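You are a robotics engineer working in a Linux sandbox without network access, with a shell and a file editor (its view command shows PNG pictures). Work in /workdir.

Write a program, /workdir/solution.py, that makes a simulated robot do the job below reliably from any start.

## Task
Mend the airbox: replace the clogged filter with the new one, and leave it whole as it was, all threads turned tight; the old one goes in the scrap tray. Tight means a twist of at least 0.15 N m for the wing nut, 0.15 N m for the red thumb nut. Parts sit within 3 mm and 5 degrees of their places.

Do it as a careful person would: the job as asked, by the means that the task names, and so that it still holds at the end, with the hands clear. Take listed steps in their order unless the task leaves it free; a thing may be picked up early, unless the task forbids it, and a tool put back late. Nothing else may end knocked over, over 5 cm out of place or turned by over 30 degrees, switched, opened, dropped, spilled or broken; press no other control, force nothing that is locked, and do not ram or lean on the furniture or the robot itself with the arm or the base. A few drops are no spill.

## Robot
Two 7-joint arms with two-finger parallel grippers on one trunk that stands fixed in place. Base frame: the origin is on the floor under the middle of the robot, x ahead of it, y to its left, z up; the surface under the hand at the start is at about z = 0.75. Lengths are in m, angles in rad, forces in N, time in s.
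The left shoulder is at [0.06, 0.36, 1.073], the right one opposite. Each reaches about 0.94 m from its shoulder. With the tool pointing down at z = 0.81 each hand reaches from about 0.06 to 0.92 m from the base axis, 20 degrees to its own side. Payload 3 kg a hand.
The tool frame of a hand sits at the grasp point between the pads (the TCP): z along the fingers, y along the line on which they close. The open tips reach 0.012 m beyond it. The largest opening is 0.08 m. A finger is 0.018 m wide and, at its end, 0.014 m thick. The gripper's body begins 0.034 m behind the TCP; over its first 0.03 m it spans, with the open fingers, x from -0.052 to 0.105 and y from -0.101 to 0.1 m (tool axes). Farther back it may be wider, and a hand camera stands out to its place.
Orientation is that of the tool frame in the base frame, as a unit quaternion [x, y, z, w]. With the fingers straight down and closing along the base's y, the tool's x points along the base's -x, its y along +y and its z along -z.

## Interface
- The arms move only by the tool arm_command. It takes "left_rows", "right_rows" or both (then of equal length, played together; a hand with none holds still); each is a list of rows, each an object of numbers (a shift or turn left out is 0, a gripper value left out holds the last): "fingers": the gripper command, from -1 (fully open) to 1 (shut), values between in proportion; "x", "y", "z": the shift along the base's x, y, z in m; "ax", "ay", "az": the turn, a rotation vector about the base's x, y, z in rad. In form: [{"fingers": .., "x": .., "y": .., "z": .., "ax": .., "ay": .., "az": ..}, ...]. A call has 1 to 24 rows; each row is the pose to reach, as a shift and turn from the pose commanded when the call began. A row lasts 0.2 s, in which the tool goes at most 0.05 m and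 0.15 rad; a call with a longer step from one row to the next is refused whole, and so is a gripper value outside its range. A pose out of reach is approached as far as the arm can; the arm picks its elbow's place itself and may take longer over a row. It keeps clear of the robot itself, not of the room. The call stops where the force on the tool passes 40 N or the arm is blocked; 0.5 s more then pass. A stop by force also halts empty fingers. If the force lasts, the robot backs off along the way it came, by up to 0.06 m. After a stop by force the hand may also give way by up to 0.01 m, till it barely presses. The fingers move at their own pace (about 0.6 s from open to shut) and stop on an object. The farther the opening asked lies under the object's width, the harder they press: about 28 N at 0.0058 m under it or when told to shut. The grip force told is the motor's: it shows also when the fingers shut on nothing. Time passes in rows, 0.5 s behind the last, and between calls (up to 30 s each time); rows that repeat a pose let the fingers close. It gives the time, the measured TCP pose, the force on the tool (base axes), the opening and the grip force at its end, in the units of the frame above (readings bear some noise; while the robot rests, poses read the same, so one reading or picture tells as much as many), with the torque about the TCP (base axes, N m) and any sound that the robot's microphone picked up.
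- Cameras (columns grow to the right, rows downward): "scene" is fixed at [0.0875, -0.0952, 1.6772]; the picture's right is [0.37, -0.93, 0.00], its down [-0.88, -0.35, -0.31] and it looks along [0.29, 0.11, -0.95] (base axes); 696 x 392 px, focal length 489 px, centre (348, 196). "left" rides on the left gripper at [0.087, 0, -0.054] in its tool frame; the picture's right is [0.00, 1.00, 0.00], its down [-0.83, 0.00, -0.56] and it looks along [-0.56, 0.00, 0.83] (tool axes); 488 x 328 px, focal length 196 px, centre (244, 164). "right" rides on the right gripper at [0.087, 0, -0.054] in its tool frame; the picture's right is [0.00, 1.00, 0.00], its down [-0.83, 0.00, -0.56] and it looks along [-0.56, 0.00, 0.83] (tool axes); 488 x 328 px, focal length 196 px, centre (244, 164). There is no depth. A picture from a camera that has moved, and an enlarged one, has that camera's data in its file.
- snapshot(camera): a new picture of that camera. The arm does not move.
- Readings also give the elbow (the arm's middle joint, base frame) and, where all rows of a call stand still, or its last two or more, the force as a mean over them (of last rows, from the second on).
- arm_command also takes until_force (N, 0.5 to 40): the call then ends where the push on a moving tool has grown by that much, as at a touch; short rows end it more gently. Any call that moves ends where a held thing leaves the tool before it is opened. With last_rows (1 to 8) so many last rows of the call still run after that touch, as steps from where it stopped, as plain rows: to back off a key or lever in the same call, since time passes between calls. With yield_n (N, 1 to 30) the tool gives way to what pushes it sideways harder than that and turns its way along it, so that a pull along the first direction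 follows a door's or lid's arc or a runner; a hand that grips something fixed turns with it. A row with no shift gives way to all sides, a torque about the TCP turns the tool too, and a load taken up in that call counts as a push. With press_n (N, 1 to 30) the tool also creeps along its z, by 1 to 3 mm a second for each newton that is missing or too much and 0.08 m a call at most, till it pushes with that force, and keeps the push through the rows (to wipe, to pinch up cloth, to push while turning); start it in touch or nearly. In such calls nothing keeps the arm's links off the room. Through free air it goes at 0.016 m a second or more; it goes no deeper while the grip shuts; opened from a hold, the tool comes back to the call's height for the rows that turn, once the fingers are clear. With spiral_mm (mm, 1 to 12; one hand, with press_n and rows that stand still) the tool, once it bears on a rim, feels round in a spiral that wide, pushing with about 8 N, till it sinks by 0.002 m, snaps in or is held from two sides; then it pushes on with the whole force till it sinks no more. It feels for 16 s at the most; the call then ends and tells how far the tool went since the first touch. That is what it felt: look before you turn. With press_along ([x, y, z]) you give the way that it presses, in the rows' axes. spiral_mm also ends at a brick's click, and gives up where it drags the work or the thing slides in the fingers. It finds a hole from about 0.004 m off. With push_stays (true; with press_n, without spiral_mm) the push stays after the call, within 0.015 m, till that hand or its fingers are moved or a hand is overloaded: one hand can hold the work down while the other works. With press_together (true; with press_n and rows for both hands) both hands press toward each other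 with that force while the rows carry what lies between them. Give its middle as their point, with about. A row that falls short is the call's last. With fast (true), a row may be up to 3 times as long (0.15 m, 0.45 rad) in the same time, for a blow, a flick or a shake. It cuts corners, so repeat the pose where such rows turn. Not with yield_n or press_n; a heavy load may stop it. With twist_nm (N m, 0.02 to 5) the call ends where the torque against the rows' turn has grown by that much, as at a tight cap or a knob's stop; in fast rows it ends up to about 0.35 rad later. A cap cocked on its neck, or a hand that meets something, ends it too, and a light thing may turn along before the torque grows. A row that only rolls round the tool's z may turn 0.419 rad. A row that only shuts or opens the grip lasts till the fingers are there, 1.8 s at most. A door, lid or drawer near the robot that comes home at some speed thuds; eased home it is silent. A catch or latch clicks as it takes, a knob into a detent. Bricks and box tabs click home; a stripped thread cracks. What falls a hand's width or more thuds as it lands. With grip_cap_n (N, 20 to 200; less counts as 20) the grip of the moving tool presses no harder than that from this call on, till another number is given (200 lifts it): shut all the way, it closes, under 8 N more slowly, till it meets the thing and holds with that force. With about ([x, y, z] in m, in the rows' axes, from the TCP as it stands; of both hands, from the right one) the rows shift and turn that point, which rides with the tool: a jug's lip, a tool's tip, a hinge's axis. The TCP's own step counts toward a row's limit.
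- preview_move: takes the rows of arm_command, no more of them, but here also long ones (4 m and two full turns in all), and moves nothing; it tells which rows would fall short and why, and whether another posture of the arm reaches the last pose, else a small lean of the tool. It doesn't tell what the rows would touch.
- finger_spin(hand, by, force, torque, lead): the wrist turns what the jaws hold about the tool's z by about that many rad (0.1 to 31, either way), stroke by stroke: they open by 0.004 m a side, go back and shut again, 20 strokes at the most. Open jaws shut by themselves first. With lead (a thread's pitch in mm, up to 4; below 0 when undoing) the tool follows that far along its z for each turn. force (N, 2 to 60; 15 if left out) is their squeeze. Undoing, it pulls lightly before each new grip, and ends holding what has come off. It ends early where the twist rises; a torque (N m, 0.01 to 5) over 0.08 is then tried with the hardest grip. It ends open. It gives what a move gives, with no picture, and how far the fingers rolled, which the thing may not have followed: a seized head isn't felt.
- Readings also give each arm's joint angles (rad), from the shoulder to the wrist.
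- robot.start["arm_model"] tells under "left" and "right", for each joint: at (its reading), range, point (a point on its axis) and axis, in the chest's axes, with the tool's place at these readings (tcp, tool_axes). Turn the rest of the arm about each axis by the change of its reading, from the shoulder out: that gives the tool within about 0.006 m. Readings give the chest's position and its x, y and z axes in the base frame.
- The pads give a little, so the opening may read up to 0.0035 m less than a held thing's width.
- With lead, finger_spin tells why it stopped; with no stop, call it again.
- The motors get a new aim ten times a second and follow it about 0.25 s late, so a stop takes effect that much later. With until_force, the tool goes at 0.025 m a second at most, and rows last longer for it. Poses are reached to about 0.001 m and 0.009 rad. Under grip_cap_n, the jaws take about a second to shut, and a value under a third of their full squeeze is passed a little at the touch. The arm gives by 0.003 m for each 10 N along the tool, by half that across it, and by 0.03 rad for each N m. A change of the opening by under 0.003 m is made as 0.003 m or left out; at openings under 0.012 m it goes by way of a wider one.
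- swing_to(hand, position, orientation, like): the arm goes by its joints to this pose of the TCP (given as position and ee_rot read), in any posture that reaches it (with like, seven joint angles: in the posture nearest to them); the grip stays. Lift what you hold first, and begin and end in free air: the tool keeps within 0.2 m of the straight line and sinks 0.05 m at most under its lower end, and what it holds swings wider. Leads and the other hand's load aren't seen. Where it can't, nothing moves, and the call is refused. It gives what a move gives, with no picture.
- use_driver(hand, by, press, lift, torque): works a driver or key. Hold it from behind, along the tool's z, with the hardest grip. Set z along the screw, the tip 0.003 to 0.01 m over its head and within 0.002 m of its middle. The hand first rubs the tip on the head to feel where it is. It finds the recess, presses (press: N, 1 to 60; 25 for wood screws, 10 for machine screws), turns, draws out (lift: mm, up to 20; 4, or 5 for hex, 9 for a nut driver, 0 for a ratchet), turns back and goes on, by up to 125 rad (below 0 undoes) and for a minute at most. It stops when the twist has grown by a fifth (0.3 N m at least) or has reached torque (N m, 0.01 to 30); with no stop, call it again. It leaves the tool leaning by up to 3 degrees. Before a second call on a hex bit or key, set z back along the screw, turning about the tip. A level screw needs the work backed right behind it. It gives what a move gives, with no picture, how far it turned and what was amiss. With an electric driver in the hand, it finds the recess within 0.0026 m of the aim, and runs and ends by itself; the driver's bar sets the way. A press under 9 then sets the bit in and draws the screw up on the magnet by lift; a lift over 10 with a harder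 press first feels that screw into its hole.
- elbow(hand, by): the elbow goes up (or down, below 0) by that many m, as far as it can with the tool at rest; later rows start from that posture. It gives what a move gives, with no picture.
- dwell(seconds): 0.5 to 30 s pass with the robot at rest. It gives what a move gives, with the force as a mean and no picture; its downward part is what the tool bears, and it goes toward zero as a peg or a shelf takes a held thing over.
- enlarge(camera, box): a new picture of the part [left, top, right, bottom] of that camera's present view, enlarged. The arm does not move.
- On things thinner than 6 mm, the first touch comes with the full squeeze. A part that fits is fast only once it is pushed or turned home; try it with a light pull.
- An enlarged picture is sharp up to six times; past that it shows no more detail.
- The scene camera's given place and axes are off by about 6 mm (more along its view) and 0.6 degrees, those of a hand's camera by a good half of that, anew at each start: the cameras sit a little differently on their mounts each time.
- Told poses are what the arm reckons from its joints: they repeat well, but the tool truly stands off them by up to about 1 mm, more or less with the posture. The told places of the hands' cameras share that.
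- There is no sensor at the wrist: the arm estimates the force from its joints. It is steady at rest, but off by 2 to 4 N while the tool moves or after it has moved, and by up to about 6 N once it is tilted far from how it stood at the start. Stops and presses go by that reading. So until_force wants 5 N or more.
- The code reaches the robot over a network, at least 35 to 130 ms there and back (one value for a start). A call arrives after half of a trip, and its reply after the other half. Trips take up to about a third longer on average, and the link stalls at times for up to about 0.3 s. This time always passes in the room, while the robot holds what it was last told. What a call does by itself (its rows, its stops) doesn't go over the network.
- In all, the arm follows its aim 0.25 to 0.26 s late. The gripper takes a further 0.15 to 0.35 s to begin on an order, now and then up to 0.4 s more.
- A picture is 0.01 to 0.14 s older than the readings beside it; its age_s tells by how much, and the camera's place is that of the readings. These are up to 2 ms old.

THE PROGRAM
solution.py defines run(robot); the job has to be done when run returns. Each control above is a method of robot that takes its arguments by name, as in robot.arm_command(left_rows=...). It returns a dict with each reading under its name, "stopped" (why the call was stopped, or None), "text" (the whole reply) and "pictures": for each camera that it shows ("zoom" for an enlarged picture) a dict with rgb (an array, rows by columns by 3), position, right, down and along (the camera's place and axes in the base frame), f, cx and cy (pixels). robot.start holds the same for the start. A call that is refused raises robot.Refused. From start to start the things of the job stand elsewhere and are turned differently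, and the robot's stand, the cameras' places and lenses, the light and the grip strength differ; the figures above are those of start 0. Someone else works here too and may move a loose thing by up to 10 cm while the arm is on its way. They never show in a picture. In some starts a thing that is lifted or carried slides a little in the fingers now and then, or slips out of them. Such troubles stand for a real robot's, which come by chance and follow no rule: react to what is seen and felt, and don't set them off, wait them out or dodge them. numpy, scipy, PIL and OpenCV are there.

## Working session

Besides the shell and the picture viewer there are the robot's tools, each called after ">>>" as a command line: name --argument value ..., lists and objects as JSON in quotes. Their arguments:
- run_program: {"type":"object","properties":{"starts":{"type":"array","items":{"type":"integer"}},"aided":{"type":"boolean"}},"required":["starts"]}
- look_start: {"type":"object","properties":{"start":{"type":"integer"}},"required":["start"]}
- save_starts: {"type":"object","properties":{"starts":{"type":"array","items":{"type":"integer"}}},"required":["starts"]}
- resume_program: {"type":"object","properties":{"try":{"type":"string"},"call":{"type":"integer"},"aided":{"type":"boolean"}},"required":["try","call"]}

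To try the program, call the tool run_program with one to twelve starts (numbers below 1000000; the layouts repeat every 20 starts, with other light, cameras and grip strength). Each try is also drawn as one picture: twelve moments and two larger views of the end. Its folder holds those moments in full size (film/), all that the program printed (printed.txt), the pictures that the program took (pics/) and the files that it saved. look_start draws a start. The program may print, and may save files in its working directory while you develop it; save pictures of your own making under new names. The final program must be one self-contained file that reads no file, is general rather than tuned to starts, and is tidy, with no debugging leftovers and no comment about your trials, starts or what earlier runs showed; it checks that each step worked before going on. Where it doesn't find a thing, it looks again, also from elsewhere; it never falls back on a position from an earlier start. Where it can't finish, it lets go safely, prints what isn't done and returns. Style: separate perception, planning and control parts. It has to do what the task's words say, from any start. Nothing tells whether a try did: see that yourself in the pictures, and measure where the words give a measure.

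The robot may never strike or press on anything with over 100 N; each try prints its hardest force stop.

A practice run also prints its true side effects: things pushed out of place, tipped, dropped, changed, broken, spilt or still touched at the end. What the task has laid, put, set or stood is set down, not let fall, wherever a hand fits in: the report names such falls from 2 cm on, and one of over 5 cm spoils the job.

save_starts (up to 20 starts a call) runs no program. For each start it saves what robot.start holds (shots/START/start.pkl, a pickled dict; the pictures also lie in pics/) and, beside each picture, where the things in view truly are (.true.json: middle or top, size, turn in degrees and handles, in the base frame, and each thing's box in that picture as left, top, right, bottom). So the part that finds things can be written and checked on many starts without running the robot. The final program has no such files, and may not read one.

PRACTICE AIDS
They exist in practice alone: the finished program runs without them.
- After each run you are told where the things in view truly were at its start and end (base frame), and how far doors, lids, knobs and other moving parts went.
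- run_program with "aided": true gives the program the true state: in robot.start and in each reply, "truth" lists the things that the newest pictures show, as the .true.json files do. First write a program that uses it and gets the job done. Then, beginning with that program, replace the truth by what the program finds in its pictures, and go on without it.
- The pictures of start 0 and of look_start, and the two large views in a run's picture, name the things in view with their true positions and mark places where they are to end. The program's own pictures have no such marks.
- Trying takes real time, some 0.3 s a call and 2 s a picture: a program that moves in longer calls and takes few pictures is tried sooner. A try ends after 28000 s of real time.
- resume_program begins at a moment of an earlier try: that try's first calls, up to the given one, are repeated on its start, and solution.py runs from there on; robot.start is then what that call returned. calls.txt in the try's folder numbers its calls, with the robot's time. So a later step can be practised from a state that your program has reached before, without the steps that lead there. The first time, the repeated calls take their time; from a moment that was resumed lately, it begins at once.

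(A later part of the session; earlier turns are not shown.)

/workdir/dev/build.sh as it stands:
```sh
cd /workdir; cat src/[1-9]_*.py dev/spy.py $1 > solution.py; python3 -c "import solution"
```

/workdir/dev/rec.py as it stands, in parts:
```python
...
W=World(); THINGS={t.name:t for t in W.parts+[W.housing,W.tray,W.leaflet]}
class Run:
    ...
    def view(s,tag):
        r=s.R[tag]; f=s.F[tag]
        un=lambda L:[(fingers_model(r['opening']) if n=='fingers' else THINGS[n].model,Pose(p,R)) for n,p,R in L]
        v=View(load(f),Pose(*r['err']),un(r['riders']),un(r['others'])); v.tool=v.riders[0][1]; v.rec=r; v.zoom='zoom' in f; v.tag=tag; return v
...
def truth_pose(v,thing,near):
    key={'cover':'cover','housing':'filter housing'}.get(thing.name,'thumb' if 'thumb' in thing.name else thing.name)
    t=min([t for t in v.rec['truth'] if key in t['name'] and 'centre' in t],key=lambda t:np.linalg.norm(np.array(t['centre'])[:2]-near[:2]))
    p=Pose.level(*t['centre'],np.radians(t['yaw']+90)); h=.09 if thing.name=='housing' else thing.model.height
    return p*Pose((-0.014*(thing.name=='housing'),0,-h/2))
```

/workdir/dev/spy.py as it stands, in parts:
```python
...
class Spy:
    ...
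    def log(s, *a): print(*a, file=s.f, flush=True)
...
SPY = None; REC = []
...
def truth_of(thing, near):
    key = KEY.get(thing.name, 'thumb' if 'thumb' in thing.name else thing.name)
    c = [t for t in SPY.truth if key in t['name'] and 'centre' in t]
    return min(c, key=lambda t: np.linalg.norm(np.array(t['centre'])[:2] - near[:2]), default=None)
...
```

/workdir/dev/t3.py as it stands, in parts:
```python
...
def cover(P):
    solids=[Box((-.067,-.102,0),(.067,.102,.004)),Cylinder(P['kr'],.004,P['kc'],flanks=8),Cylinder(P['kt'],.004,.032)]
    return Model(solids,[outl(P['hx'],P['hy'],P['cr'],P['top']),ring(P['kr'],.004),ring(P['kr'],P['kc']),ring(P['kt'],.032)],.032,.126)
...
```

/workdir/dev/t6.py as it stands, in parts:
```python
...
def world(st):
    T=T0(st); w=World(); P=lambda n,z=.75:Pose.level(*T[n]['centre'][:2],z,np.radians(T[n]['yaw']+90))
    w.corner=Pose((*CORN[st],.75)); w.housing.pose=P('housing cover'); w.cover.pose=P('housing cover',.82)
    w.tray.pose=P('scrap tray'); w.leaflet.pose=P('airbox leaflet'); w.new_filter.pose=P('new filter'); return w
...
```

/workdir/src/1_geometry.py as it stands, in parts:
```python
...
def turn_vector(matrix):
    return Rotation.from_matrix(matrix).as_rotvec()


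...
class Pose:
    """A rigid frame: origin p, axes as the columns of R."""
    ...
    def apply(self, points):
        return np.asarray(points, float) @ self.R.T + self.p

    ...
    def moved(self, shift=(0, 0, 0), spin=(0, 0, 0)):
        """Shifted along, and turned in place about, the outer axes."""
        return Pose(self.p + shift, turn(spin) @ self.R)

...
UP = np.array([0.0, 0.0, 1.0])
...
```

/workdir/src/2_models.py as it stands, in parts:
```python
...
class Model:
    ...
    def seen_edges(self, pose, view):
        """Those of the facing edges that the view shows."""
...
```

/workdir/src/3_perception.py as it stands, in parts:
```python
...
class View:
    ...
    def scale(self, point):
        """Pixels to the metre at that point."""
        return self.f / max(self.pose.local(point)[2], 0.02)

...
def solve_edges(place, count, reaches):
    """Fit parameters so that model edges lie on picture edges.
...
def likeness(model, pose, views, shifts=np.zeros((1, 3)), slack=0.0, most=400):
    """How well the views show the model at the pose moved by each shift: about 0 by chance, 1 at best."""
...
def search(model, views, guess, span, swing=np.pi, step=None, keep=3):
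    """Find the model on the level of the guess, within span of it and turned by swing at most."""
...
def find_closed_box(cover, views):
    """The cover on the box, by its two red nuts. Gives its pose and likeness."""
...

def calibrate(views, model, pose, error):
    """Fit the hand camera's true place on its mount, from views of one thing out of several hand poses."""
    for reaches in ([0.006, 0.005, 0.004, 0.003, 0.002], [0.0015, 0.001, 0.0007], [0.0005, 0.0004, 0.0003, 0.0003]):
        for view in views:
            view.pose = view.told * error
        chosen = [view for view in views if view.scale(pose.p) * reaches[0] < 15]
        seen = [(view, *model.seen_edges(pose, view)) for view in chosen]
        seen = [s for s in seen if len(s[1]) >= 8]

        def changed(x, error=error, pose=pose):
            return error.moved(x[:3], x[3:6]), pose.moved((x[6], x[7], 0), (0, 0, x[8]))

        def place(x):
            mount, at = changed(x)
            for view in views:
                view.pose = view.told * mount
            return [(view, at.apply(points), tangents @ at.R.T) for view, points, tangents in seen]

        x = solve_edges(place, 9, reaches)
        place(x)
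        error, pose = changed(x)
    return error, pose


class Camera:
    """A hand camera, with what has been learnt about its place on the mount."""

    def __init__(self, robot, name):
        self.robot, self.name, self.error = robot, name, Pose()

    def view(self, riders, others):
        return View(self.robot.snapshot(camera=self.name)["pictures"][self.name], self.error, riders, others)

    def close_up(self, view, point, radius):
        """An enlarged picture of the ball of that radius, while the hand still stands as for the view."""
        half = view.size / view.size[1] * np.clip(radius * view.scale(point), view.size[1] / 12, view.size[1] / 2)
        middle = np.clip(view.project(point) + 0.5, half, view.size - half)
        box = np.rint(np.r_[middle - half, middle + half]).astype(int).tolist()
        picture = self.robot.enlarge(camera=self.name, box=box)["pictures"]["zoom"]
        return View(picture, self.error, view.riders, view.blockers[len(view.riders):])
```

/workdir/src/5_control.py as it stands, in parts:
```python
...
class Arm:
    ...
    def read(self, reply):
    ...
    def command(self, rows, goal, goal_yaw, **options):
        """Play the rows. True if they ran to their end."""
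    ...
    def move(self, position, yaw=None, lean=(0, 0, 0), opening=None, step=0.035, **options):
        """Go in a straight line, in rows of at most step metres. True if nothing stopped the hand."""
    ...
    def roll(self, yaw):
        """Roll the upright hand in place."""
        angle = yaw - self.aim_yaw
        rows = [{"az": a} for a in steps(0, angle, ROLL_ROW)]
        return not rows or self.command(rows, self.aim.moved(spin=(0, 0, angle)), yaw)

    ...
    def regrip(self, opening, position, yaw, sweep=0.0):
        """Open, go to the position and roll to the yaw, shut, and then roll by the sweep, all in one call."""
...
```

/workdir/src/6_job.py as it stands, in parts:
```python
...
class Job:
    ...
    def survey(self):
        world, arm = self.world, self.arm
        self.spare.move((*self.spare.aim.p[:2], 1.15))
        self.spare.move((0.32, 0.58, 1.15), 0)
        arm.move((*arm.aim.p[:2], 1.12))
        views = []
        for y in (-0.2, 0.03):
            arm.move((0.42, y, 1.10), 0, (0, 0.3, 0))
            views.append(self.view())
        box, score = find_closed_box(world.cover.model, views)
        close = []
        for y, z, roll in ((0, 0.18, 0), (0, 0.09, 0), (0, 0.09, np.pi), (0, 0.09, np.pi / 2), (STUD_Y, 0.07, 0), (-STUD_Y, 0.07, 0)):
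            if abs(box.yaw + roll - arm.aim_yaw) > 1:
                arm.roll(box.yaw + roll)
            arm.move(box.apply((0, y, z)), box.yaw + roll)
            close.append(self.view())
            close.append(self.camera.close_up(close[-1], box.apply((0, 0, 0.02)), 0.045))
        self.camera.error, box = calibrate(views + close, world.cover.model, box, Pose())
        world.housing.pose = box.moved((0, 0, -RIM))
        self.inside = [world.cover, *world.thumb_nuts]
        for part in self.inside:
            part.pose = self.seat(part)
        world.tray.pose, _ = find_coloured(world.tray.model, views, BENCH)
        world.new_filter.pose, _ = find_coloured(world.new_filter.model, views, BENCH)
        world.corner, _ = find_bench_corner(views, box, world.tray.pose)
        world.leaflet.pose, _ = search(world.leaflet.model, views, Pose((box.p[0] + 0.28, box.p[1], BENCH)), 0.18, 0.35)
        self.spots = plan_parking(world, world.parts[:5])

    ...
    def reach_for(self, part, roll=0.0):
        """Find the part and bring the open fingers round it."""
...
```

```bash
cd /workdir && grep -v '^  c' runs/015_start13/log.txt | cut -c1-170 | head -40; echo; grep -v '^  c' runs/015_start14/log.txt | cut -c1-170 | sed -n '14,28p'
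```

```text
sight c33 right thumb nut at[0.4941, -0.2382, 0.824] yaw-0.8 err[-5.87  0.76  0.  ] tyaw-1.0 tilt0 0.8261
before c38 right thumb nut T([0.497, -0.242, 0.833], -92.0, 0) H([0.513, -0.162], -92.0)
broken c42 right thumb nut 3.9986 T([0.49, -0.239, 0.834], 137.0, 0) H([0.509, -0.16], -94.0)
rise c57 right thumb nut at[0.4867, -0.2379, 0.8301] yaw-0.8 err[-6.34  1.09  0.12] tyaw0.0 tilt0 0.8179 0.0061
sight c60 right thumb nut at[0.4867, -0.2379, 0.8301] yaw-0.8 err[-6.33  1.1   0.12] tyaw0.0 tilt0 0.8138
hold c70 right thumb nut at[0.4896, -0.5432, 0.7934] yaw90.2 err[ 0.6  -5.17  0.42] tyaw91.0 tilt0 0.8249 p[ 0.15 -0.1  16.78] r[0. 0. 0.]
down c72 right thumb nut -0.0001
sight c78 left thumb nut at[0.4899, -0.0778, 0.824] yaw-0.8 err[-6.13  1.19  0.  ] tyaw-1.0 tilt0 0.8097
before c84 left thumb nut T([0.496, -0.08, 0.833], -91.0, 0) H([0.508, -0.16], -91.0)
broken c88 left thumb nut 3.9961 T([0.485, -0.08, 0.834], 139.0, 0) H([0.502, -0.16], -88.0)
rise c103 left thumb nut at[0.4828, -0.0781, 0.8298] yaw-0.8 err[-6.19  0.87 -0.2 ] tyaw-1.0 tilt0 0.8077 0.0058
sight c106 left thumb nut at[0.483, -0.0781, 0.8298] yaw-0.8 err[-6.04  0.92 -0.2 ] tyaw-1.0 tilt0 0.7998
hold c116 left thumb nut at[0.5861, 0.0691, 0.7945] yaw-0.1 err[-5.88  0.09  0.51] tyaw0.0 tilt0 0.7951 p[-0.44 -0.08 15.99] r[0. 0. 0.]
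down c118 left thumb nut 0.0006
sight c125 cover at[0.4888, -0.1582, 0.82] yaw3.8 err[-6.17  0.8   0.  ] tyaw4.0 tilt0 0.7564
hold c136 cover at[0.4189, -0.3989, 0.795] yaw0.4 err[-5.1   1.12  0.01] tyaw0.0 tilt0 0.7077 p[-0.2   0.42 19.69] r[ 0.    0.   -0.18]
down c138 cover 0.0001
sight c145 wing nut at[0.4887, -0.1582, 0.827] yaw4.2 err[-6.29 -0.22  0.  ] tyaw4.0 tilt0 0.8142
before c151 wing nut T([0.488, -0.159, 0.835], -86.0, 0) H([0.503, -0.158], -86.0)
broken c155 wing nut 1.7427 T([0.489, -0.159, 0.835], -10.0, 0) H([0.503, -0.158], -86.0)
rise c173 wing nut at[0.4901, -0.164, 0.8326] yaw-86.8 err[ 2.05 -5.05 -0.4 ] tyaw-87.0 tilt0 0.7976 0.0056
sight c176 wing nut at[0.4882, -0.1644, 0.8326] yaw-87.3 err[ 0.19 -5.44 -0.4 ] tyaw-87.0 tilt0 0.8081
hold c187 wing nut at[0.418, -0.579, 0.795] yaw0.3 err[-6.01  0.02  0.04] tyaw180.0 tilt0 0.8123 p[ 0.19  0.02 15.86] r[ 0.   -0.   -0.16]
down c189 wing nut 0.0000
sight c195 end plate at[0.4813, -0.159, 0.812] yaw3.8 err[-6.67 -0.05  0.5 ] tyaw17.0 tilt0 0.7394
hold c205 end plate at[0.6601, 0.0794, 0.7929] yaw-30.0 err[-4.85  3.37 -1.59] tyaw-10.0 tilt1 0.7629 p[-2.19 -0.04 19.49] r[0. 0. 0.]
down c207 end plate -0.0015
sight c215 clogged filter at[0.4817, -0.1595, 0.754] yaw3.8 err[-6.29  0.52  0.  ] tyaw18.0 tilt0 0.7622
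sight c224 clogged filter at[0.4818, -0.1592, 0.754] yaw3.8 err[-6.19 -0.25  0.  ] tyaw18.0 tilt0 0.7668
sight c233 clogged filter at[0.4817, -0.1588, 0.754] yaw3.8 err[-6.31  0.19  0.  ] tyaw18.0 tilt0 0.7601
sight c242 clogged filter at[0.4818, -0.1588, 0.754] yaw3.8 err[-6.24  0.22  0.  ] tyaw18.0 tilt0 0.7692
sight c251 clogged filter at[0.4818, -0.1587, 0.754] yaw3.8 err[-6.24  0.34  0.  ] tyaw18.0 tilt0 0.7569

down c117 left thumb nut -0.0006
sight c124 cover at[0.4268, -0.1205, 0.82] yaw17.7 err[-6.22 -0.5   0.  ] tyaw18.0 tilt0 0.6891
hold c135 cover at[0.5224, -0.3606, 0.7953] yaw30.3 err[-5.59 -2.62  0.33] tyaw30.0 tilt0 0.7380 p[ 0.47  0.59 19.67] r[-0.    0.   -0.21]
down c137 cover 0.0000
sight c144 wing nut at[0.4266, -0.1199, 0.827] yaw17.8 err[-5.44 -0.86  0.  ] tyaw18.0 tilt0 0.8119
before c150 wing nut T([0.427, -0.12, 0.835], -72.0, 0) H([0.44, -0.116], -72.0)
broken c154 wing nut 1.5677 T([0.428, -0.119, 0.835], -4.0, 0) H([0.441, -0.115], -72.0)
rise c172 wing nut at[0.424, -0.1135, 0.8332] yaw-80.9 err[-2.04  6.55  0.2 ] tyaw-81.0 tilt0 0.7845 0.0062
sight c176 wing nut at[0.4272, -0.1257, 0.8332] yaw-80.2 err[ 1.25 -5.7   0.2 ] tyaw-81.0 tilt0 0.7574
hold c187 wing nut at[0.5395, 0.1092, 0.7931] yaw-0.4 err[-2.5   0.26 -1.92] tyaw178.0 tilt0 0.8044 p[-4.42  0.42 17.3 ] r[ 0.   -0.    0.24]
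down c189 wing nut -0.0018
sight c195 end plate at[0.4206, -0.121, 0.812] yaw17.7 err[-6.44 -1.04  0.5 ] tyaw27.0 tilt0 0.7189
hold c205 end plate at[0.404, -0.4905, 0.796] yaw-29.7 err[-5.01  3.52  0.46] tyaw-21.0 tilt0 0.5869 p[-0.3   0.49 16.64] r[0. 0. 0.]
down c207 end plate -0.0000
sight c215 clogged filter at[0.421, -0.1214, 0.754] yaw17.7 err[-5.98 -1.37  0.  ] tyaw27.0 tilt0 0.6828
```

```bash
cd /workdir && cat dev/percept.py dev/io_.py; cat > dev/t17.py <<'E'
import sys,time; sys.path.insert(0,'dev')
from rec import *; from viz import *
from multiprocessing import Pool
def job(d):
    r=Run(d); tags=sorted(r.R)[:14]; vs=[r.view(t) for t in tags]
    for v in vs: v.pose=v.told; v.blockers=list(v.riders)
    m=W.cover.model
    box,score=find_closed_box(m,vs[:2])
    tp=truth_pose(vs[4],W.cover,box.p)
    t0=time.process_time()
    err,b=calibrate(vs,m,box,Pose())
    return f"{d[5:]:12s} s{score:.2f} d0{np.round((box.p-tp.p)[:2]*1e3,1)} d{np.round((b.p-tp.p)[:2]*1e3,1)} e{np.round(err.p*1e3,1)} r{np.round(np.degrees(turn_vector(err.R)),2)} L"+' '.join(f'{likeness(m,b,[v])[0]:.2f}'[1:] for v in vs[2:])+f' t{time.process_time()-t0:.1f}'
if __name__=='__main__':
    with Pool(6) as p:
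        for o in p.map(job,sorted(glob.glob('runs/01[45]_start*'))): print(o)
E
python3 dev/t17.py; nproc
```

```text
import glob as _g
for _f in sorted(_g.glob('/workdir/src/[1234]_*.py')): exec(compile(open(_f).read(),_f,'exec'))
import json,numpy as np,cv2,glob
np.set_printoptions(precision=4,suppress=True,linewidth=160)
def load(p):
    c=json.load(open(p[:-4]+'.json'))
    for k in('position','right','down','along'): c[k]=np.array(c[k])
    c['rgb']=cv2.imread(p)[...,::-1].copy(); return c
def ray(c,u,v): return c['along']+(u-c['cx'])/c['f']*c['right']+(v-c['cy'])/c['f']*c['down']
def hit(c,u,v,val,ax=2):
    d=ray(c,u,v); return c['position']+d*(val-c['position'][ax])/d[ax]
def tri(obs):
    A=np.zeros((3,3)); b=np.zeros(3)
    for c,u,v in obs:
        d=ray(c,u,v); d/=np.linalg.norm(d); M=np.eye(3)-np.outer(d,d); A+=M; b+=M@c['position']
    return np.linalg.solve(A,b)
014_start1   s0.70 d0[0.4 1.9] d[0.2 0.2] e[-1.4 -0.3 -1.6] r[-0.01  0.01 -0.43] L.70 .70 .67 .70 .64 .58 .57 .53 .64 .64 .56 .57 t0.7
014_start10  s0.60 d0[-0.1  1.6] d[0.1 0.6] e[-1.3  0.2  6. ] r[ 0.17 -0.24  0.  ] L.61 .67 .63 .67 .59 .53 .45 .41 .63 .63 .60 .64 t0.7
014_start11  s0.70 d0[ 7.4 -2.4] d[0.2 0.3] e[ 0.5 -3.8 -2.5] r[ 0.15  0.16 -0.46] L.69 .82 .74 .79 .77 .76 .65 .66 .71 .78 .65 .72 t0.7
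014_start12  s0.71 d0[ 4.5 -1.9] d[ 0.2 -0.2] e[-0.7 -2.5  5.1] r[0.36 0.02 0.11] L.75 .71 .71 .76 .74 .66 .58 .58 .69 .70 .66 .63 t0.7
014_start2   s0.70 d0[-2.3 -1.6] d[ 0. -0.] e[ 2.5  1.8 -3.5] r[-0.2   0.06  0.17] L.71 .82 .75 .79 .74 .77 .67 .71 .71 .78 .63 .73 t0.7
014_start3   s0.74 d0[ 0.9 -1.8] d[-0.1 -0.9] e[ 1.8 -1.3 -1.8] r[-0.19 -0.04 -0.17] L.77 .86 .78 .87 .71 .67 .70 .72 .71 .79 .65 .73 t0.7
014_start4   s0.72 d0[0.3 2.3] d[0.6 0.6] e[-2.   3.2  0.9] r[0.4  0.09 0.11] L.75 .81 .78 .82 .76 .73 .67 .75 .76 .80 .63 .72 t0.7
014_start5   s0.72 d0[-1.5  3.3] d[0.2 0.5] e[-1.7  0.1  5.6] r[-0.1  -0.36 -0.11] L.69 .70 .64 .69 .60 .52 .48 .38 .68 .69 .60 .64 t0.7
014_start6   s0.68 d0[-3.1  2.3] d[ 0.2 -0.3] e[-0.7 -0.4  1. ] r[-0.51 -0.19 -0.27] L.65 .69 .68 .68 .61 .52 .48 .43 .63 .63 .58 .64 t0.7
014_start7   s0.68 d0[-0.7 -1.3] d[0.2 0.2] e[ 2.1 -0.1  0.4] r[-0.24 -0.11  0.45] L.68 .77 .66 .70 .68 .77 .67 .69 .73 .77 .59 .67 t0.7
014_start8   s0.72 d0[4.5 1.6] d[0.8 0.4] e[ 0.1 -3.8  1.5] r[ 0.16 -0.18 -0.29] L.70 .72 .71 .75 .61 .53 .57 .49 .67 .66 .63 .66 t0.7
014_start9   s0.58 d0[-0.9  2.7] d[-0.3  0.5] e[ 2.8  4.2 -5.7] r[-0.09 -0.37  0.1 ] L.68 .72 .73 .69 .57 .44 .50 .49 .60 .54 .65 .65 t0.7
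015_start0   s0.70 d0[1.6 0.7] d[-0.3 -0.4] e[-1.8 -1.8  1.1] r[-0.11  0.29 -0.25] L.72 .72 .78 .81 .74 .72 .69 .69 .67 .70 .61 .68 t0.7
015_start12  s0.72 d0[ 6.1 -1.7] d[ 0.1 -0.3] e[-0.8 -2.4  5. ] r[0.39 0.07 0.02] L.77 .74 .73 .75 .73 .65 .60 .61 .68 .69 .67 .63 t0.7
015_start13  s0.73 d0[-5.9  1.4] d[-5.9  0.7] e[ 3.6  0.1 -1.6] r[ 0.1  -0.57 -0.29] L.72 .82 .76 .84 .48 .19 .15 .12 .73 .73 .56 .60 t0.7
015_start14  s0.70 d0[-5.6  2.4] d[-5.6 -0.5] e[ 0.7 -2.1 -7.3] r[-0.42 -0.05 -0.06] L.64 .81 .71 .80 .32 .13 .20 .11 .67 .75 .55 .66 t0.7
015_start15  s0.71 d0[-1.4  3.2] d[0.1 0.2] e[-2.7  1.5 -3.5] r[-0.03  0.06  0.17] L.71 .71 .70 .72 .64 .55 .51 .49 .64 .67 .62 .66 t0.7
015_start16  s0.71 d0[ 0.3 -5.1] d[-0.2 -1. ] e[1.9 1.5 0.7] r[0.22 0.31 0.14] L.69 .79 .66 .74 .73 .70 .65 .62 .69 .75 .60 .69 t0.7
015_start17  s0.74 d0[ 0.4 -1.5] d[-0.7 -0.1] e[ 0.7  0.9 -4.4] r[-0.   -0.06  0.03] L.73 .71 .75 .73 .73 .68 .68 .72 .71 .74 .55 .59 t0.7
015_start18  s0.73 d0[ 1.  -2.7] d[0.1 0.2] e[ 0.6 -0.4 -3.1] r[ 0.01  0.45 -0.38] L.75 .85 .76 .83 .68 .63 .66 .67 .72 .78 .70 .74 t0.7
015_start19  s0.74 d0[-1.3 -1.5] d[ 0.2 -0.1] e[ 1.   1.5 -1.1] r[-0.04  0.16  0.07] L.70 .75 .73 .76 .62 .60 .53 .53 .70 .71 .62 .62 t0.7
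015_start4   s0.72 d0[0.2 2.8] d[0.6 0.6] e[-1.9  3.1  0.8] r[0.4  0.06 0.11] L.74 .80 .78 .82 .74 .74 .68 .77 .76 .78 .62 .70 t0.7
015_start5   s0.71 d0[-1.6  2.8] d[0.3 0.6] e[-1.8  0.2  5.5] r[-0.08 -0.31 -0.09] L.71 .71 .64 .70 .59 .51 .48 .38 .68 .70 .60 .65 t0.7
015_start7   s0.67 d0[-2.9 -2.2] d[0.3 0.2] e[ 1.9 -0.2  0.2] r[-0.28 -0.05  0.43] L.69 .74 .69 .71 .68 .75 .67 .68 .74 .80 .56 .70 t0.6
2
```

```bash
cd /workdir && for s in 0 5 17 4; do echo == $s; grep -E '^(stop|last|done)' runs/015_start$s/log.txt | sed 's/ nut//; s/T(\[[^]]*\],/T(/' | cut -c1-100; done
```

```text
== 0
stop c354 wing 38.6680 T( 49.0, 0) H([0.378, -0.07], -101.0)
last c357 wing 0.3356 T( 33.0, 0) H([0.378, -0.069], -102.0)
last c360 wing 0.0161 T( 32.0, 0) H([0.378, -0.069], -102.0)
last c363 wing 0.2101 T( 20.0, 0) H([0.379, -0.07], -105.0)
last c366 wing 0.0401 T( 18.0, 0) H([0.38, -0.07], -106.0)
last c369 wing 0.0482 T( 15.0, 0) H([0.38, -0.071], -108.0)
last c373 wing 0.4338 T( -9.0, 0) H([0.379, -0.071], -109.0)
stop c377 wing 39.7879 T( -15.0, 0) H([0.378, -0.073], -115.0)
last c380 wing 0.0342 T( -15.0, 0) H([0.378, -0.073], -115.0)
last c383 wing 0.0520 T( -17.0, 0) H([0.378, -0.074], -117.0)
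last c386 wing 0.0271 T( -19.0, 0) H([0.378, -0.074], -118.0)
last c389 wing 0.0286 T( -21.0, 0) H([0.378, -0.074], -119.0)
done c390 wing 39.9298 T( -21.0, 0) H([0.378, -0.074], -119.0)
stop c478 right thumb 34.7616 T( 70.0, 0) H([0.379, -0.074], -120.0)
last c482 right thumb 0.4419 T( 46.0, 0) H([0.379, -0.074], -120.0)
stop c486 right thumb 35.9816 T( 1.0, 0) H([0.379, -0.074], -120.0)
last c490 right thumb 0.4414 T( -26.0, 0) H([0.379, -0.074], -120.0)
stop c494 right thumb 38.0439 T( -106.0, 0) H([0.38, -0.074], -120.0)
last c497 right thumb 0.1194 T( -109.0, 0) H([0.38, -0.074], -120.0)
last c500 right thumb 0.0284 T( -110.0, 0) H([0.38, -0.074], -120.0)
last c503 right thumb 0.0028 T( -110.0, 0) H([0.38, -0.074], -120.0)
done c504 right thumb 38.1946 T( -110.0, 0) H([0.38, -0.074], -120.0)
stop c556 left thumb 32.2250 T( -166.0, 0) H([0.38, -0.075], -119.0)
last c560 left thumb 0.4381 T( 169.0, 0) H([0.38, -0.074], -119.0)
stop c568 left thumb 38.0576 T( -128.0, 0) H([0.38, -0.075], -120.0)
last c571 left thumb 0.1811 T( -135.0, 0) H([0.38, -0.074], -120.0)
last c574 left thumb 0.2244 T( -142.0, 0) H([0.381, -0.074], -120.0)
last c577 left thumb 0.0085 T( -143.0, 0) H([0.38, -0.074], -120.0)
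last c580 left thumb 0.0100 T( -144.0, 0) H([0.38, -0.073], -120.0)
done c581 left thumb 38.4816 T( -144.0, 0) H([0.38, -0.073], -120.0)
== 5
stop c356 wing 38.9656 T( 51.0, 0) H([0.488, -0.026], -84.0)
last c359 wing 0.0349 T( 50.0, 0) H([0.488, -0.026], -84.0)
last c362 wing 0.0122 T( 50.0, 0) H([0.488, -0.026], -84.0)
done c363 wing 39.0126 T( 50.0, 0) H([0.488, -0.026], -84.0)
stop c471 right thumb 37.8809 T( 60.0, 0) H([0.488, -0.025], -84.0)
last c474 right thumb 0.1571 T( 55.0, 0) H([0.489, -0.025], -84.0)
last c477 right thumb 0.3011 T( 42.0, 0) H([0.489, -0.025], -84.0)
last c481 right thumb 0.4369 T( 36.0, 0) H([0.489, -0.025], -85.0)
stop c485 right thumb 38.8119 T( 40.0, 0) H([0.485, -0.026], -81.0)
last c488 right thumb 0.0945 T( 40.0, 0) H([0.484, -0.025], -81.0)
last c491 right thumb 0.0261 T( 40.0, 0) H([0.484, -0.025], -81.0)
last c495 right thumb 0.4393 T( 38.0, 0) H([0.484, -0.025], -81.0)
stop c499 right thumb 39.4134 T( 43.0, 0) H([0.477, -0.027], -76.0)
last c503 right thumb 0.4473 T( 41.0, 0) H([0.477, -0.026], -77.0)
stop c507 right thumb 39.9073 T( 45.0, 0) H([0.471, -0.027], -72.0)
last c510 right thumb 0.1171 T( 45.0, 0) H([0.471, -0.027], -72.0)
last c513 right thumb 0.3565 T( 43.0, 0) H([0.471, -0.027], -72.0)
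last c517 right thumb 0.4296 T( 42.0, 0) H([0.471, -0.024], -73.0)
stop c521 right thumb 40.8222 T( 47.0, 0) H([0.465, -0.028], -68.0)
last c525 right thumb 0.4495 T( 45.0, 0) H([0.463, -0.027], -68.0)
stop c529 right thumb 42.9388 T( 2.0, 0) H([0.522, -0.029], -110.0)
last c532 right thumb 0.0084 T( 2.0, 0) H([0.522, -0.029], -110.0)
last c535 right thumb 0.0444 T( 2.0, 0) H([0.522, -0.029], -110.0)
last c538 right thumb 0.1278 T( -1.0, 0) H([0.525, -0.028], -112.0)
last c541 right thumb 0.0000 T( -1.0, 0) H([0.525, -0.028], -112.0)
last c544 right thumb 0.0028 T( -1.0, 0) H([0.526, -0.028], -112.0)
done c545 right thumb 43.1222 T( -1.0, 0) H([0.526, -0.028], -112.0)
== 17
stop c340 wing 38.5314 T( 61.0, 0) H([0.394, 0.017], -103.0)
last c343 wing 0.3596 T( 43.0, 0) H([0.394, 0.017], -103.0)
last c346 wing 0.0306 T( 42.0, 0) H([0.394, 0.017], -103.0)
last c349 wing 0.3569 T( 22.0, 0) H([0.395, 0.017], -105.0)
last c352 wing 0.0340 T( 21.0, 0) H([0.395, 0.017], -106.0)
last c355 wing 0.0380 T( 19.0, 0) H([0.395, 0.017], -108.0)
done c356 wing 39.3505 T( 19.0, 0) H([0.395, 0.017], -108.0)
stop c463 right thumb 38.3659 T( -172.0, 0) H([0.395, 0.016], -108.0)
last c466 right thumb 0.0045 T( -172.0, 0) H([0.395, 0.016], -108.0)
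last c469 right thumb 0.0000 T( -172.0, 0) H([0.395, 0.016], -108.0)
done c470 right thumb 38.3704 T( -172.0, 0) H([0.395, 0.016], -108.0)
stop c531 left thumb 38.0027 T( -126.0, 0) H([0.393, 0.016], -108.0)
last c535 left thumb 0.4389 T( -127.0, 0) H([0.393, 0.016], -108.0)
stop c539 left thumb 38.4961 T( -122.0, 0) H([0.397, 0.015], -105.0)
last c543 left thumb 0.4347 T( -126.0, 0) H([0.396, 0.016], -105.0)
stop c547 left thumb 39.2063 T( -125.0, 0) H([0.397, 0.015], -105.0)
last c551 left thumb 0.4297 T( -127.0, 0) H([0.396, 0.016], -105.0)
stop c555 left thumb 39.7721 T( -122.0, 0) H([0.401, 0.015], -102.0)
last c559 left thumb 0.4421 T( -125.0, 0) H([0.4, 0.016], -102.0)
stop c563 left thumb 40.8666 T( -135.0, 0) H([0.389, 0.018], -110.0)
last c566 left thumb 0.0209 T( -135.0, 0) H([0.389, 0.018], -110.0)
last c569 left thumb 0.0354 T( -135.0, 0) H([0.389, 0.018], -110.0)
done c570 left thumb 40.9229 T( -135.0, 0) H([0.389, 0.018], -110.0)
== 4
stop c345 wing 38.6502 T( 61.0, 0) H([0.53, 0.002], -89.0)
last c348 wing 0.1462 T( 55.0, 0) H([0.53, 0.002], -89.0)
last c351 wing 0.0126 T( 54.0, 0) H([0.53, 0.002], -89.0)
last c354 wing 0.0184 T( 53.0, 0) H([0.53, 0.002], -89.0)
done c355 wing 38.8275 T( 53.0, 0) H([0.53, 0.002], -89.0)
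stop c467 right thumb 37.8374 T( -90.0, 0) H([0.53, 0.002], -90.0)
last c470 right thumb 0.3499 T( -98.0, 0) H([0.53, 0.002], -90.0)
last c473 right thumb 0.2202 T( -106.0, 0) H([0.53, 0.002], -90.0)
last c476 right thumb 0.0981 T( -108.0, 0) H([0.531, 0.003], -90.0)
last c479 right thumb -0.0040 T( -109.0, 0) H([0.532, 0.003], -90.0)
last c482 right thumb 0.0020 T( -110.0, 0) H([0.533, 0.003], -91.0)
done c483 right thumb 38.5036 T( -110.0, 0) H([0.533, 0.003], -91.0)
stop c539 left thumb 34.4632 T( 97.0, 0) H([0.533, 0.003], -91.0)
last c542 left thumb 0.2466 T( 84.0, 0) H([0.533, 0.004], -91.0)
last c546 left thumb 0.4367 T( 59.0, 0) H([0.533, 0.004], -91.0)
stop c550 left thumb 38.3713 T( -106.0, 0) H([0.533, 0.004], -91.0)
last c553 left thumb 0.0286 T( -106.0, 0) H([0.533, 0.004], -91.0)
last c556 left thumb 0.3025 T( -109.0, 0) H([0.533, 0.004], -91.0)
last c559 left thumb 0.0063 T( -109.0, 0) H([0.533, 0.004], -91.0)
last c562 left thumb 0.0063 T( -110.0, 0) H([0.532, 0.005], -91.0)
done c563 left thumb 38.7152 T( -110.0, 0) H([0.532, 0.005], -91.0)
```

```bash
cd /workdir && awk '/^  c4(5[0-9]|6|7|8|9[0-5])/ || /^(stop|last) c4[6-9]/' runs/015_start5/log.txt | sed "s/p\[[^,]*,[^,]*,/z[/; s/STOP row/S/; s/: the torque.*//; s/T(\[[^]]*\],/T(/" | cut -c1-135
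```

```text
  c46 t70 n23  z[ 0.8429] y-2.45 F[-0.8, -0.7, -2.0] Mz-0.15 w0.0224 g41.5  
  c47 t76 n23  z[ 0.844] y-2.45 F[-3.1, -1.2, 1.0] Mz-0.03 w0.0224 g42.0  
  c48 t82 n23  z[ 0.8448] y-2.46 F[-1.5, 0.0, 1.9] Mz0.02 w0.0228 g42.0  
  c450 t749 n12  z[ 0.8452] y-2.98 F[0.1, 0.1, -0.9] Mz-0.17 w0.0232 g42.1  
  c451 t750 n1  z[ 0.8452] y-2.98 F[-1.5, -1.1, 4.2] Mz-0.16 w0.0232 g42.0  
  c452 t754 n14  z[ 0.8449] y-0.10 F[-0.9, 0.6, 2.0] Mz-0.16 w0.0232 g42.2  
  c453 t754 n1  z[ 0.8449] y-0.10 F[0.1, 1.2, -0.9] Mz-0.18 w0.0232 g42.2  
  c454 t761 n22  z[ 0.844] y-0.69 F[-0.2, 1.3, -2.0] Mz-0.17 w0.0228 g41.7  
  c455 t768 n23  z[ 0.8448] y-0.73 F[1.1, 1.0, -1.5] Mz-0.08 w0.0224 g41.7  
  c456 t775 n23  z[ 0.843] y-0.73 F[1.2, -2.3, -1.1] Mz-0.09 w0.0224 g42.3  
  c457 t781 n23  z[ 0.8424] y-0.72 F[0.1, 0.7, -0.8] Mz-0.14 w0.0224 g42.0  
  c458 t787 n23  z[ 0.8416] y-0.73 F[1.2, -2.1, -1.6] Mz-0.16 w0.0224 g42.2  
  c459 t794 n23  z[ 0.8415] y-0.74 F[0.9, -2.0, -1.8] Mz-0.33 w0.0228 g42.0  
  c460 t798 n13  z[ 0.8412] y-3.02 F[0.1, 0.3, -0.4] Mz-0.09 w0.0232 g42.1  
  c461 t799 n4  z[ 0.8412] y-3.02 F[-5.3, -3.1, 15.4] Mz-0.1 w0.0232 g41.8  
  c462 t805 n24 {'twist_nm': 0.3} z[ 0.8405] y-0.13 F[-1.2, -0.7, 9.2] Mz-0.13 w0.0232 g41.8  
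  c463 t806 n1  z[ 0.8406] y-0.13 F[2.6, 2.6, -1.3] Mz-0.17 w0.0232 g42.3  
  c464 t810 n12  z[ 0.8406] y-2.99 F[-0.2, 0.4, -1.2] Mz-0.21 w0.0228 g42.0  
  c465 t811 n4  z[ 0.8406] y-2.99 F[-5.4, -2.8, 14.5] Mz-0.21 w0.0228 g41.5  
  c466 t818 n24 {'twist_nm': 0.3} z[ 0.8398] y-0.10 F[-3.5, -2.9, 10.9] Mz-0.04 w0.0228 g42.5  
  c467 t819 n1  z[ 0.8399] y-0.10 F[0.4, 0.1, 0.3] Mz-0.16 w0.0224 g42.5  
  c468 t823 n12  z[ 0.8401] y-3.01 F[-1.0, 0.7, 0.4] Mz-0.14 w0.0224 g41.8  
  c469 t825 n4  z[ 0.8401] y-3.01 F[-5.8, -3.0, 14.5] Mz-0.2 w0.0224 g42.1  
  c470 t826 n24 {'twist_nm': 0.3} z[ 0.8397] y2.97 F[-0.1, 2.0, -0.4] Mz-0.32 w0.0224 g41.7 S 4 : torque grew by amount asked; commande
stop c471 right thumb nut 37.8809 T( 60.0, 0) H([0.488, -0.025], -84.0)
  c472 t828 n4  z[ 0.8397] y2.97 F[-5.4, -1.7, 14.6] Mz-0.27 w0.0224 g42.2  
  c473 t832 n22 {'twist_nm': 0.4} z[ 0.8392] y2.82 F[1.0, 1.4, -1.9] Mz-0.18 w0.0224 g41.8 S 9 : torque grew by amount asked; commanded
last c474 right thumb nut 0.1571 T( 55.0, 0) H([0.489, -0.025], -84.0)
  c475 t833 n4  z[ 0.8391] y2.82 F[-5.1, -2.4, 15.6] Mz0.08 w0.0224 g42.3  
  c476 t839 n22 {'twist_nm': 0.4} z[ 0.8382] y2.52 F[-1.4, 0.8, 0.6] Mz-0.11 w0.0224 g41.6 S 18 : torque grew by amount asked; commande
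last c477 right thumb nut 0.3011 T( 42.0, 0) H([0.489, -0.025], -84.0)
  c478 t840 n4  z[ 0.8381] y2.52 F[-5.6, -1.8, 15.7] Mz-0.03 w0.0224 g41.9  
  c479 t847 n22 {'twist_nm': 0.4} z[ 0.8363] y2.08 F[-3.6, -2.3, 12.1] Mz0.02 w0.0228 g41.7  
  c480 t848 n1  z[ 0.8363] y2.08 F[0.9, -2.1, 0.5] Mz-0.07 w0.0228 g41.8  
last c481 right thumb nut 0.4369 T( 36.0, 0) H([0.489, -0.025], -85.0)
  c482 t852 n7  z[ 0.8402] y-2.85 F[0.8, 1.4, -1.4] Mz-0.22 w0.0224 g42.1  
  c483 t853 n4  z[ 0.8401] y-2.85 F[-4.1, -2.6, 13.6] Mz-0.05 w0.0224 g41.3  
  c484 t854 n24 {'twist_nm': 0.3} z[ 0.8394] y-2.89 F[1.4, -2.0, -1.3] Mz-0.1 w0.0224 g41.8 S 2 : torque grew by amount asked; commande
stop c485 right thumb nut 38.8119 T( 40.0, 0) H([0.485, -0.026], -81.0)
  c486 t855 n4  z[ 0.8393] y-2.89 F[-4.2, -4.2, 14.7] Mz-0.1 w0.0224 g41.3  
  c487 t858 n22 {'twist_nm': 0.4} z[ 0.8389] y-2.99 F[0.6, 1.0, -0.4] Mz-0.09 w0.0228 g41.9 S 7 : torque grew by amount asked; commande
last c488 right thumb nut 0.0945 T( 40.0, 0) H([0.484, -0.025], -81.0)
  c489 t860 n4  z[ 0.8387] y-2.98 F[-4.7, -0.7, 14.1] Mz0.03 w0.0228 g42.2  
  c490 t861 n22 {'twist_nm': 0.4} z[ 0.8384] y-3.01 F[0.0, 0.7, -0.6] Mz0.09 w0.0224 g42.4 S 3 : torque grew by amount asked; commanded
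last c491 right thumb nut 0.0261 T( 40.0, 0) H([0.484, -0.025], -81.0)
  c492 t862 n4  z[ 0.8383] y-3.01 F[-5.8, -2.9, 16.8] Mz0.13 w0.0228 g41.8  
  c493 t869 n22 {'twist_nm': 0.4} z[ 0.8363] y2.84 F[1.8, -3.5, 11.2] Mz0.13 w0.0228 g41.9  
  c494 t870 n1  z[ 0.8363] y2.83 F[1.5, -0.4, -0.2] Mz-0.26 w0.0228 g42.3  
last c495 right thumb nut 0.4393 T( 38.0, 0) H([0.484, -0.025], -81.0)
stop c499 right thumb nut 39.4134 T( 43.0, 0) H([0.477, -0.027], -76.0)
```

```bash
cd /workdir && python3 - <<'E'
import re
s=open('src/3_perception.py').read()
old=s[s.index('def calibrate(views'):s.index('class Camera')]
new='''def fit_mount(views, model, pose, error):
    """Fit the hand camera's error on its mount and the model's pose together."""
    for reaches in ([0.006, 0.005, 0.004, 0.003, 0.002], [0.0015, 0.001, 0.0007], [0.0005, 0.0004, 0.0003, 0.0003]):
        for view in views:
            view.pose = view.told * error
        chosen = [view for view in views if view.scale(pose.p) * reaches[0] < 15]
        seen = [(view, *model.seen_edges(pose, view)) for view in chosen]
        seen = [s for s in seen if len(s[1]) >= 8]
        if not seen:
            break

        def changed(x, error=error, pose=pose):
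            return error.moved(x[:3], x[3:6]), pose.moved((x[6], x[7], 0), (0, 0, x[8]))

        def place(x):
            mount, at = changed(x)
            for view in views:
                view.pose = view.told * mount
            return [(view, at.apply(points), tangents @ at.R.T) for view, points, tangents in seen]

        x = solve_edges(place, 9, reaches)
        place(x)
        error, pose = changed(x)
    return error, pose


def calibrate(ahead, reverse, others, model, pose):
    """Find the hand camera's true place on its mount from views of one thing.

    The reverse views are taken half a turn of the hand from those ahead, which doubles the sideways error.
    Gives the mount's error, the thing's pose and the least likeness among the views.
    """
    error, pose = fit_mount(ahead, model, pose, Pose())
    for view in reverse:
        view.pose = view.told * error
    shift = (search(model, reverse, pose, 0.024, 0.03, 0.001)[0].p - pose.p) / 2
    views = ahead + reverse + others
    error, pose = fit_mount(views, model, pose.moved(shift), error.moved(ahead[-1].told.R.T @ shift))
    return error, pose, min(float(likeness(model, pose, [view])[0]) for view in views)


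'''
open('src/3_perception.py','w').write(s.replace(old,new))
s=open('dev/t17.py').read()
s=s.replace("err,b=calibrate(vs,m,box,Pose())","err,b,least=calibrate(vs[:6]+vs[10:],vs[6:8],vs[8:10],m,box)").replace("' '.join(f'{likeness(m,b,[v])[0]:.2f}'[1:] for v in vs[2:])","f'{least:.2f}'").replace('Pool(6)','Pool(2)')
open('dev/t17.py','w').write(s)
s=open('src/6_job.py').read()
s=s.replace("self.camera.error, box = calibrate(views + close, world.cover.model, box, Pose())","self.camera.error, box, score = calibrate(views + close[:4] + close[8:], close[4:6], close[6:8], world.cover.model, box)")
open('src/6_job.py','w').write(s)
E
python3 dev/t17.py | cut -c1-110
```

```text
014_start1   s0.70 d0[0.4 1.9] d[0.2 0.2] e[-1.4 -0.3 -1.6] r[-0.01  0.01 -0.43] L0.53 t1.4
014_start10  s0.60 d0[-0.1  1.6] d[0.1 0.6] e[-1.3  0.2  6. ] r[ 0.17 -0.24  0.  ] L0.41 t1.4
014_start11  s0.70 d0[ 7.4 -2.4] d[0.2 0.3] e[ 0.5 -3.8 -2.5] r[ 0.15  0.16 -0.46] L0.65 t1.4
014_start12  s0.71 d0[ 4.5 -1.9] d[ 0.2 -0.2] e[-0.7 -2.5  5.1] r[0.36 0.02 0.11] L0.58 t1.3
014_start2   s0.70 d0[-2.3 -1.6] d[ 0. -0.] e[ 2.5  1.8 -3.5] r[-0.2   0.06  0.17] L0.63 t1.4
014_start3   s0.74 d0[ 0.9 -1.8] d[-0.1 -0.9] e[ 1.8 -1.3 -1.8] r[-0.19 -0.04 -0.17] L0.65 t1.3
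014_start4   s0.72 d0[0.3 2.3] d[0.6 0.6] e[-2.   3.2  0.9] r[0.4  0.09 0.11] L0.63 t1.4
014_start5   s0.72 d0[-1.5  3.3] d[0.2 0.5] e[-1.7  0.1  5.6] r[-0.1  -0.36 -0.11] L0.38 t1.4
014_start6   s0.68 d0[-3.1  2.3] d[ 0.2 -0.3] e[-0.7 -0.4  1. ] r[-0.51 -0.19 -0.27] L0.43 t1.4
014_start7   s0.68 d0[-0.7 -1.3] d[0.2 0.2] e[ 2.1 -0.1  0.4] r[-0.24 -0.11  0.45] L0.59 t1.3
014_start8   s0.72 d0[4.5 1.6] d[0.8 0.4] e[ 0.1 -3.8  1.5] r[ 0.16 -0.18 -0.29] L0.49 t1.4
014_start9   s0.58 d0[-0.9  2.7] d[-0.3  0.5] e[ 2.8  4.2 -5.7] r[-0.09 -0.37  0.1 ] L0.44 t1.4
015_start0   s0.70 d0[1.6 0.7] d[-0.3 -0.4] e[-1.8 -1.8  1.1] r[-0.11  0.29 -0.25] L0.61 t1.4
015_start12  s0.72 d0[ 6.1 -1.7] d[ 0.1 -0.3] e[-0.8 -2.4  5. ] r[0.39 0.07 0.02] L0.61 t1.4
015_start13  s0.73 d0[-5.9  1.4] d[0.5 0.7] e[3.7 5.  2. ] r[-0.01 -0.57 -0.31] L0.59 t1.5
015_start14  s0.70 d0[-5.6  2.4] d[0.7 0.6] e[-0.   3.1 -3.7] r[-0.48  0.01 -0.05] L0.58 t1.5
015_start15  s0.71 d0[-1.4  3.2] d[0.1 0.2] e[-2.7  1.5 -3.5] r[-0.03  0.06  0.17] L0.49 t1.4
015_start16  s0.71 d0[ 0.3 -5.1] d[-0.2 -1. ] e[1.9 1.5 0.7] r[0.22 0.31 0.14] L0.60 t1.5
015_start17  s0.74 d0[ 0.4 -1.5] d[-0.7 -0.1] e[ 0.7  0.9 -4.4] r[-0.   -0.06  0.03] L0.55 t1.4
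015_start18  s0.73 d0[ 1.  -2.7] d[0.1 0.2] e[ 0.6 -0.4 -3.1] r[ 0.01  0.45 -0.38] L0.63 t1.4
015_start19  s0.74 d0[-1.3 -1.5] d[ 0.2 -0.1] e[ 1.   1.5 -1.1] r[-0.04  0.16  0.07] L0.53 t1.5
015_start4   s0.72 d0[0.2 2.8] d[0.6 0.6] e[-1.9  3.1  0.8] r[0.4  0.06 0.11] L0.62 t1.4
015_start5   s0.71 d0[-1.6  2.8] d[0.3 0.6] e[-1.8  0.2  5.5] r[-0.08 -0.31 -0.09] L0.38 t1.5
015_start7   s0.67 d0[-2.9 -2.2] d[0.3 0.2] e[ 1.9 -0.2  0.2] r[-0.28 -0.05  0.43] L0.56 t1.6
```

```bash
cd /workdir && cat > dev/x1.py <<'E'

def _x(self):
    self.survey(); arm=self.arm; nut=self.world.thumb_nuts[0]; R=SPY
    self.reach_for(nut); seated=nut.pose.p+nut.grip_z*UP
    arm.regrip(nut.ready, seated, arm.middle_yaw-0.5)
    def T():
        R.snapshot(camera='right'); t=truth_of(nut,arm.pose.p); h=truth_of(self.world.housing,arm.pose.p); return f"{t['yaw']-h['yaw']:.0f} h{h['yaw']:.0f}"
    y0=arm.yaw; arm.move(arm.aim.p-0.005*UP,step=0.002)
    r=R.dwell(seconds=1); print(r['text'][:900]); 
    def stepper(d,n):
        for k in range(n):
            arm.command([{'az':d}]*4, arm.aim.moved(spin=(0,0,d)), arm.aim_yaw+d)
            R.log(f"S {np.degrees(arm.yaw-y0):.1f} lag{np.degrees(arm.aim_yaw-arm.yaw):.2f} Mz{arm.twist:.2f} Fz{arm.force[2]:.0f} g{arm.squeeze:.0f}", T() if k%2 else '')
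    stepper(0.06,22); stepper(-0.06,34)
    arm.regrip(nut.ready, seated, arm.aim_yaw); arm.move(arm.aim.p-0.005*UP,step=0.002); arm.roll(arm.aim_yaw+2.0); arm.move(seated); R.log('S undone',T())
    r=R.finger_spin(hand='right',by=6,force=15,torque=0.22,lead=1); R.log('S',r['text'][:700]); R.log('S spun',T())
Job.run=_x
E
sh dev/build.sh dev/x1.py
```

```text
(no output)
```

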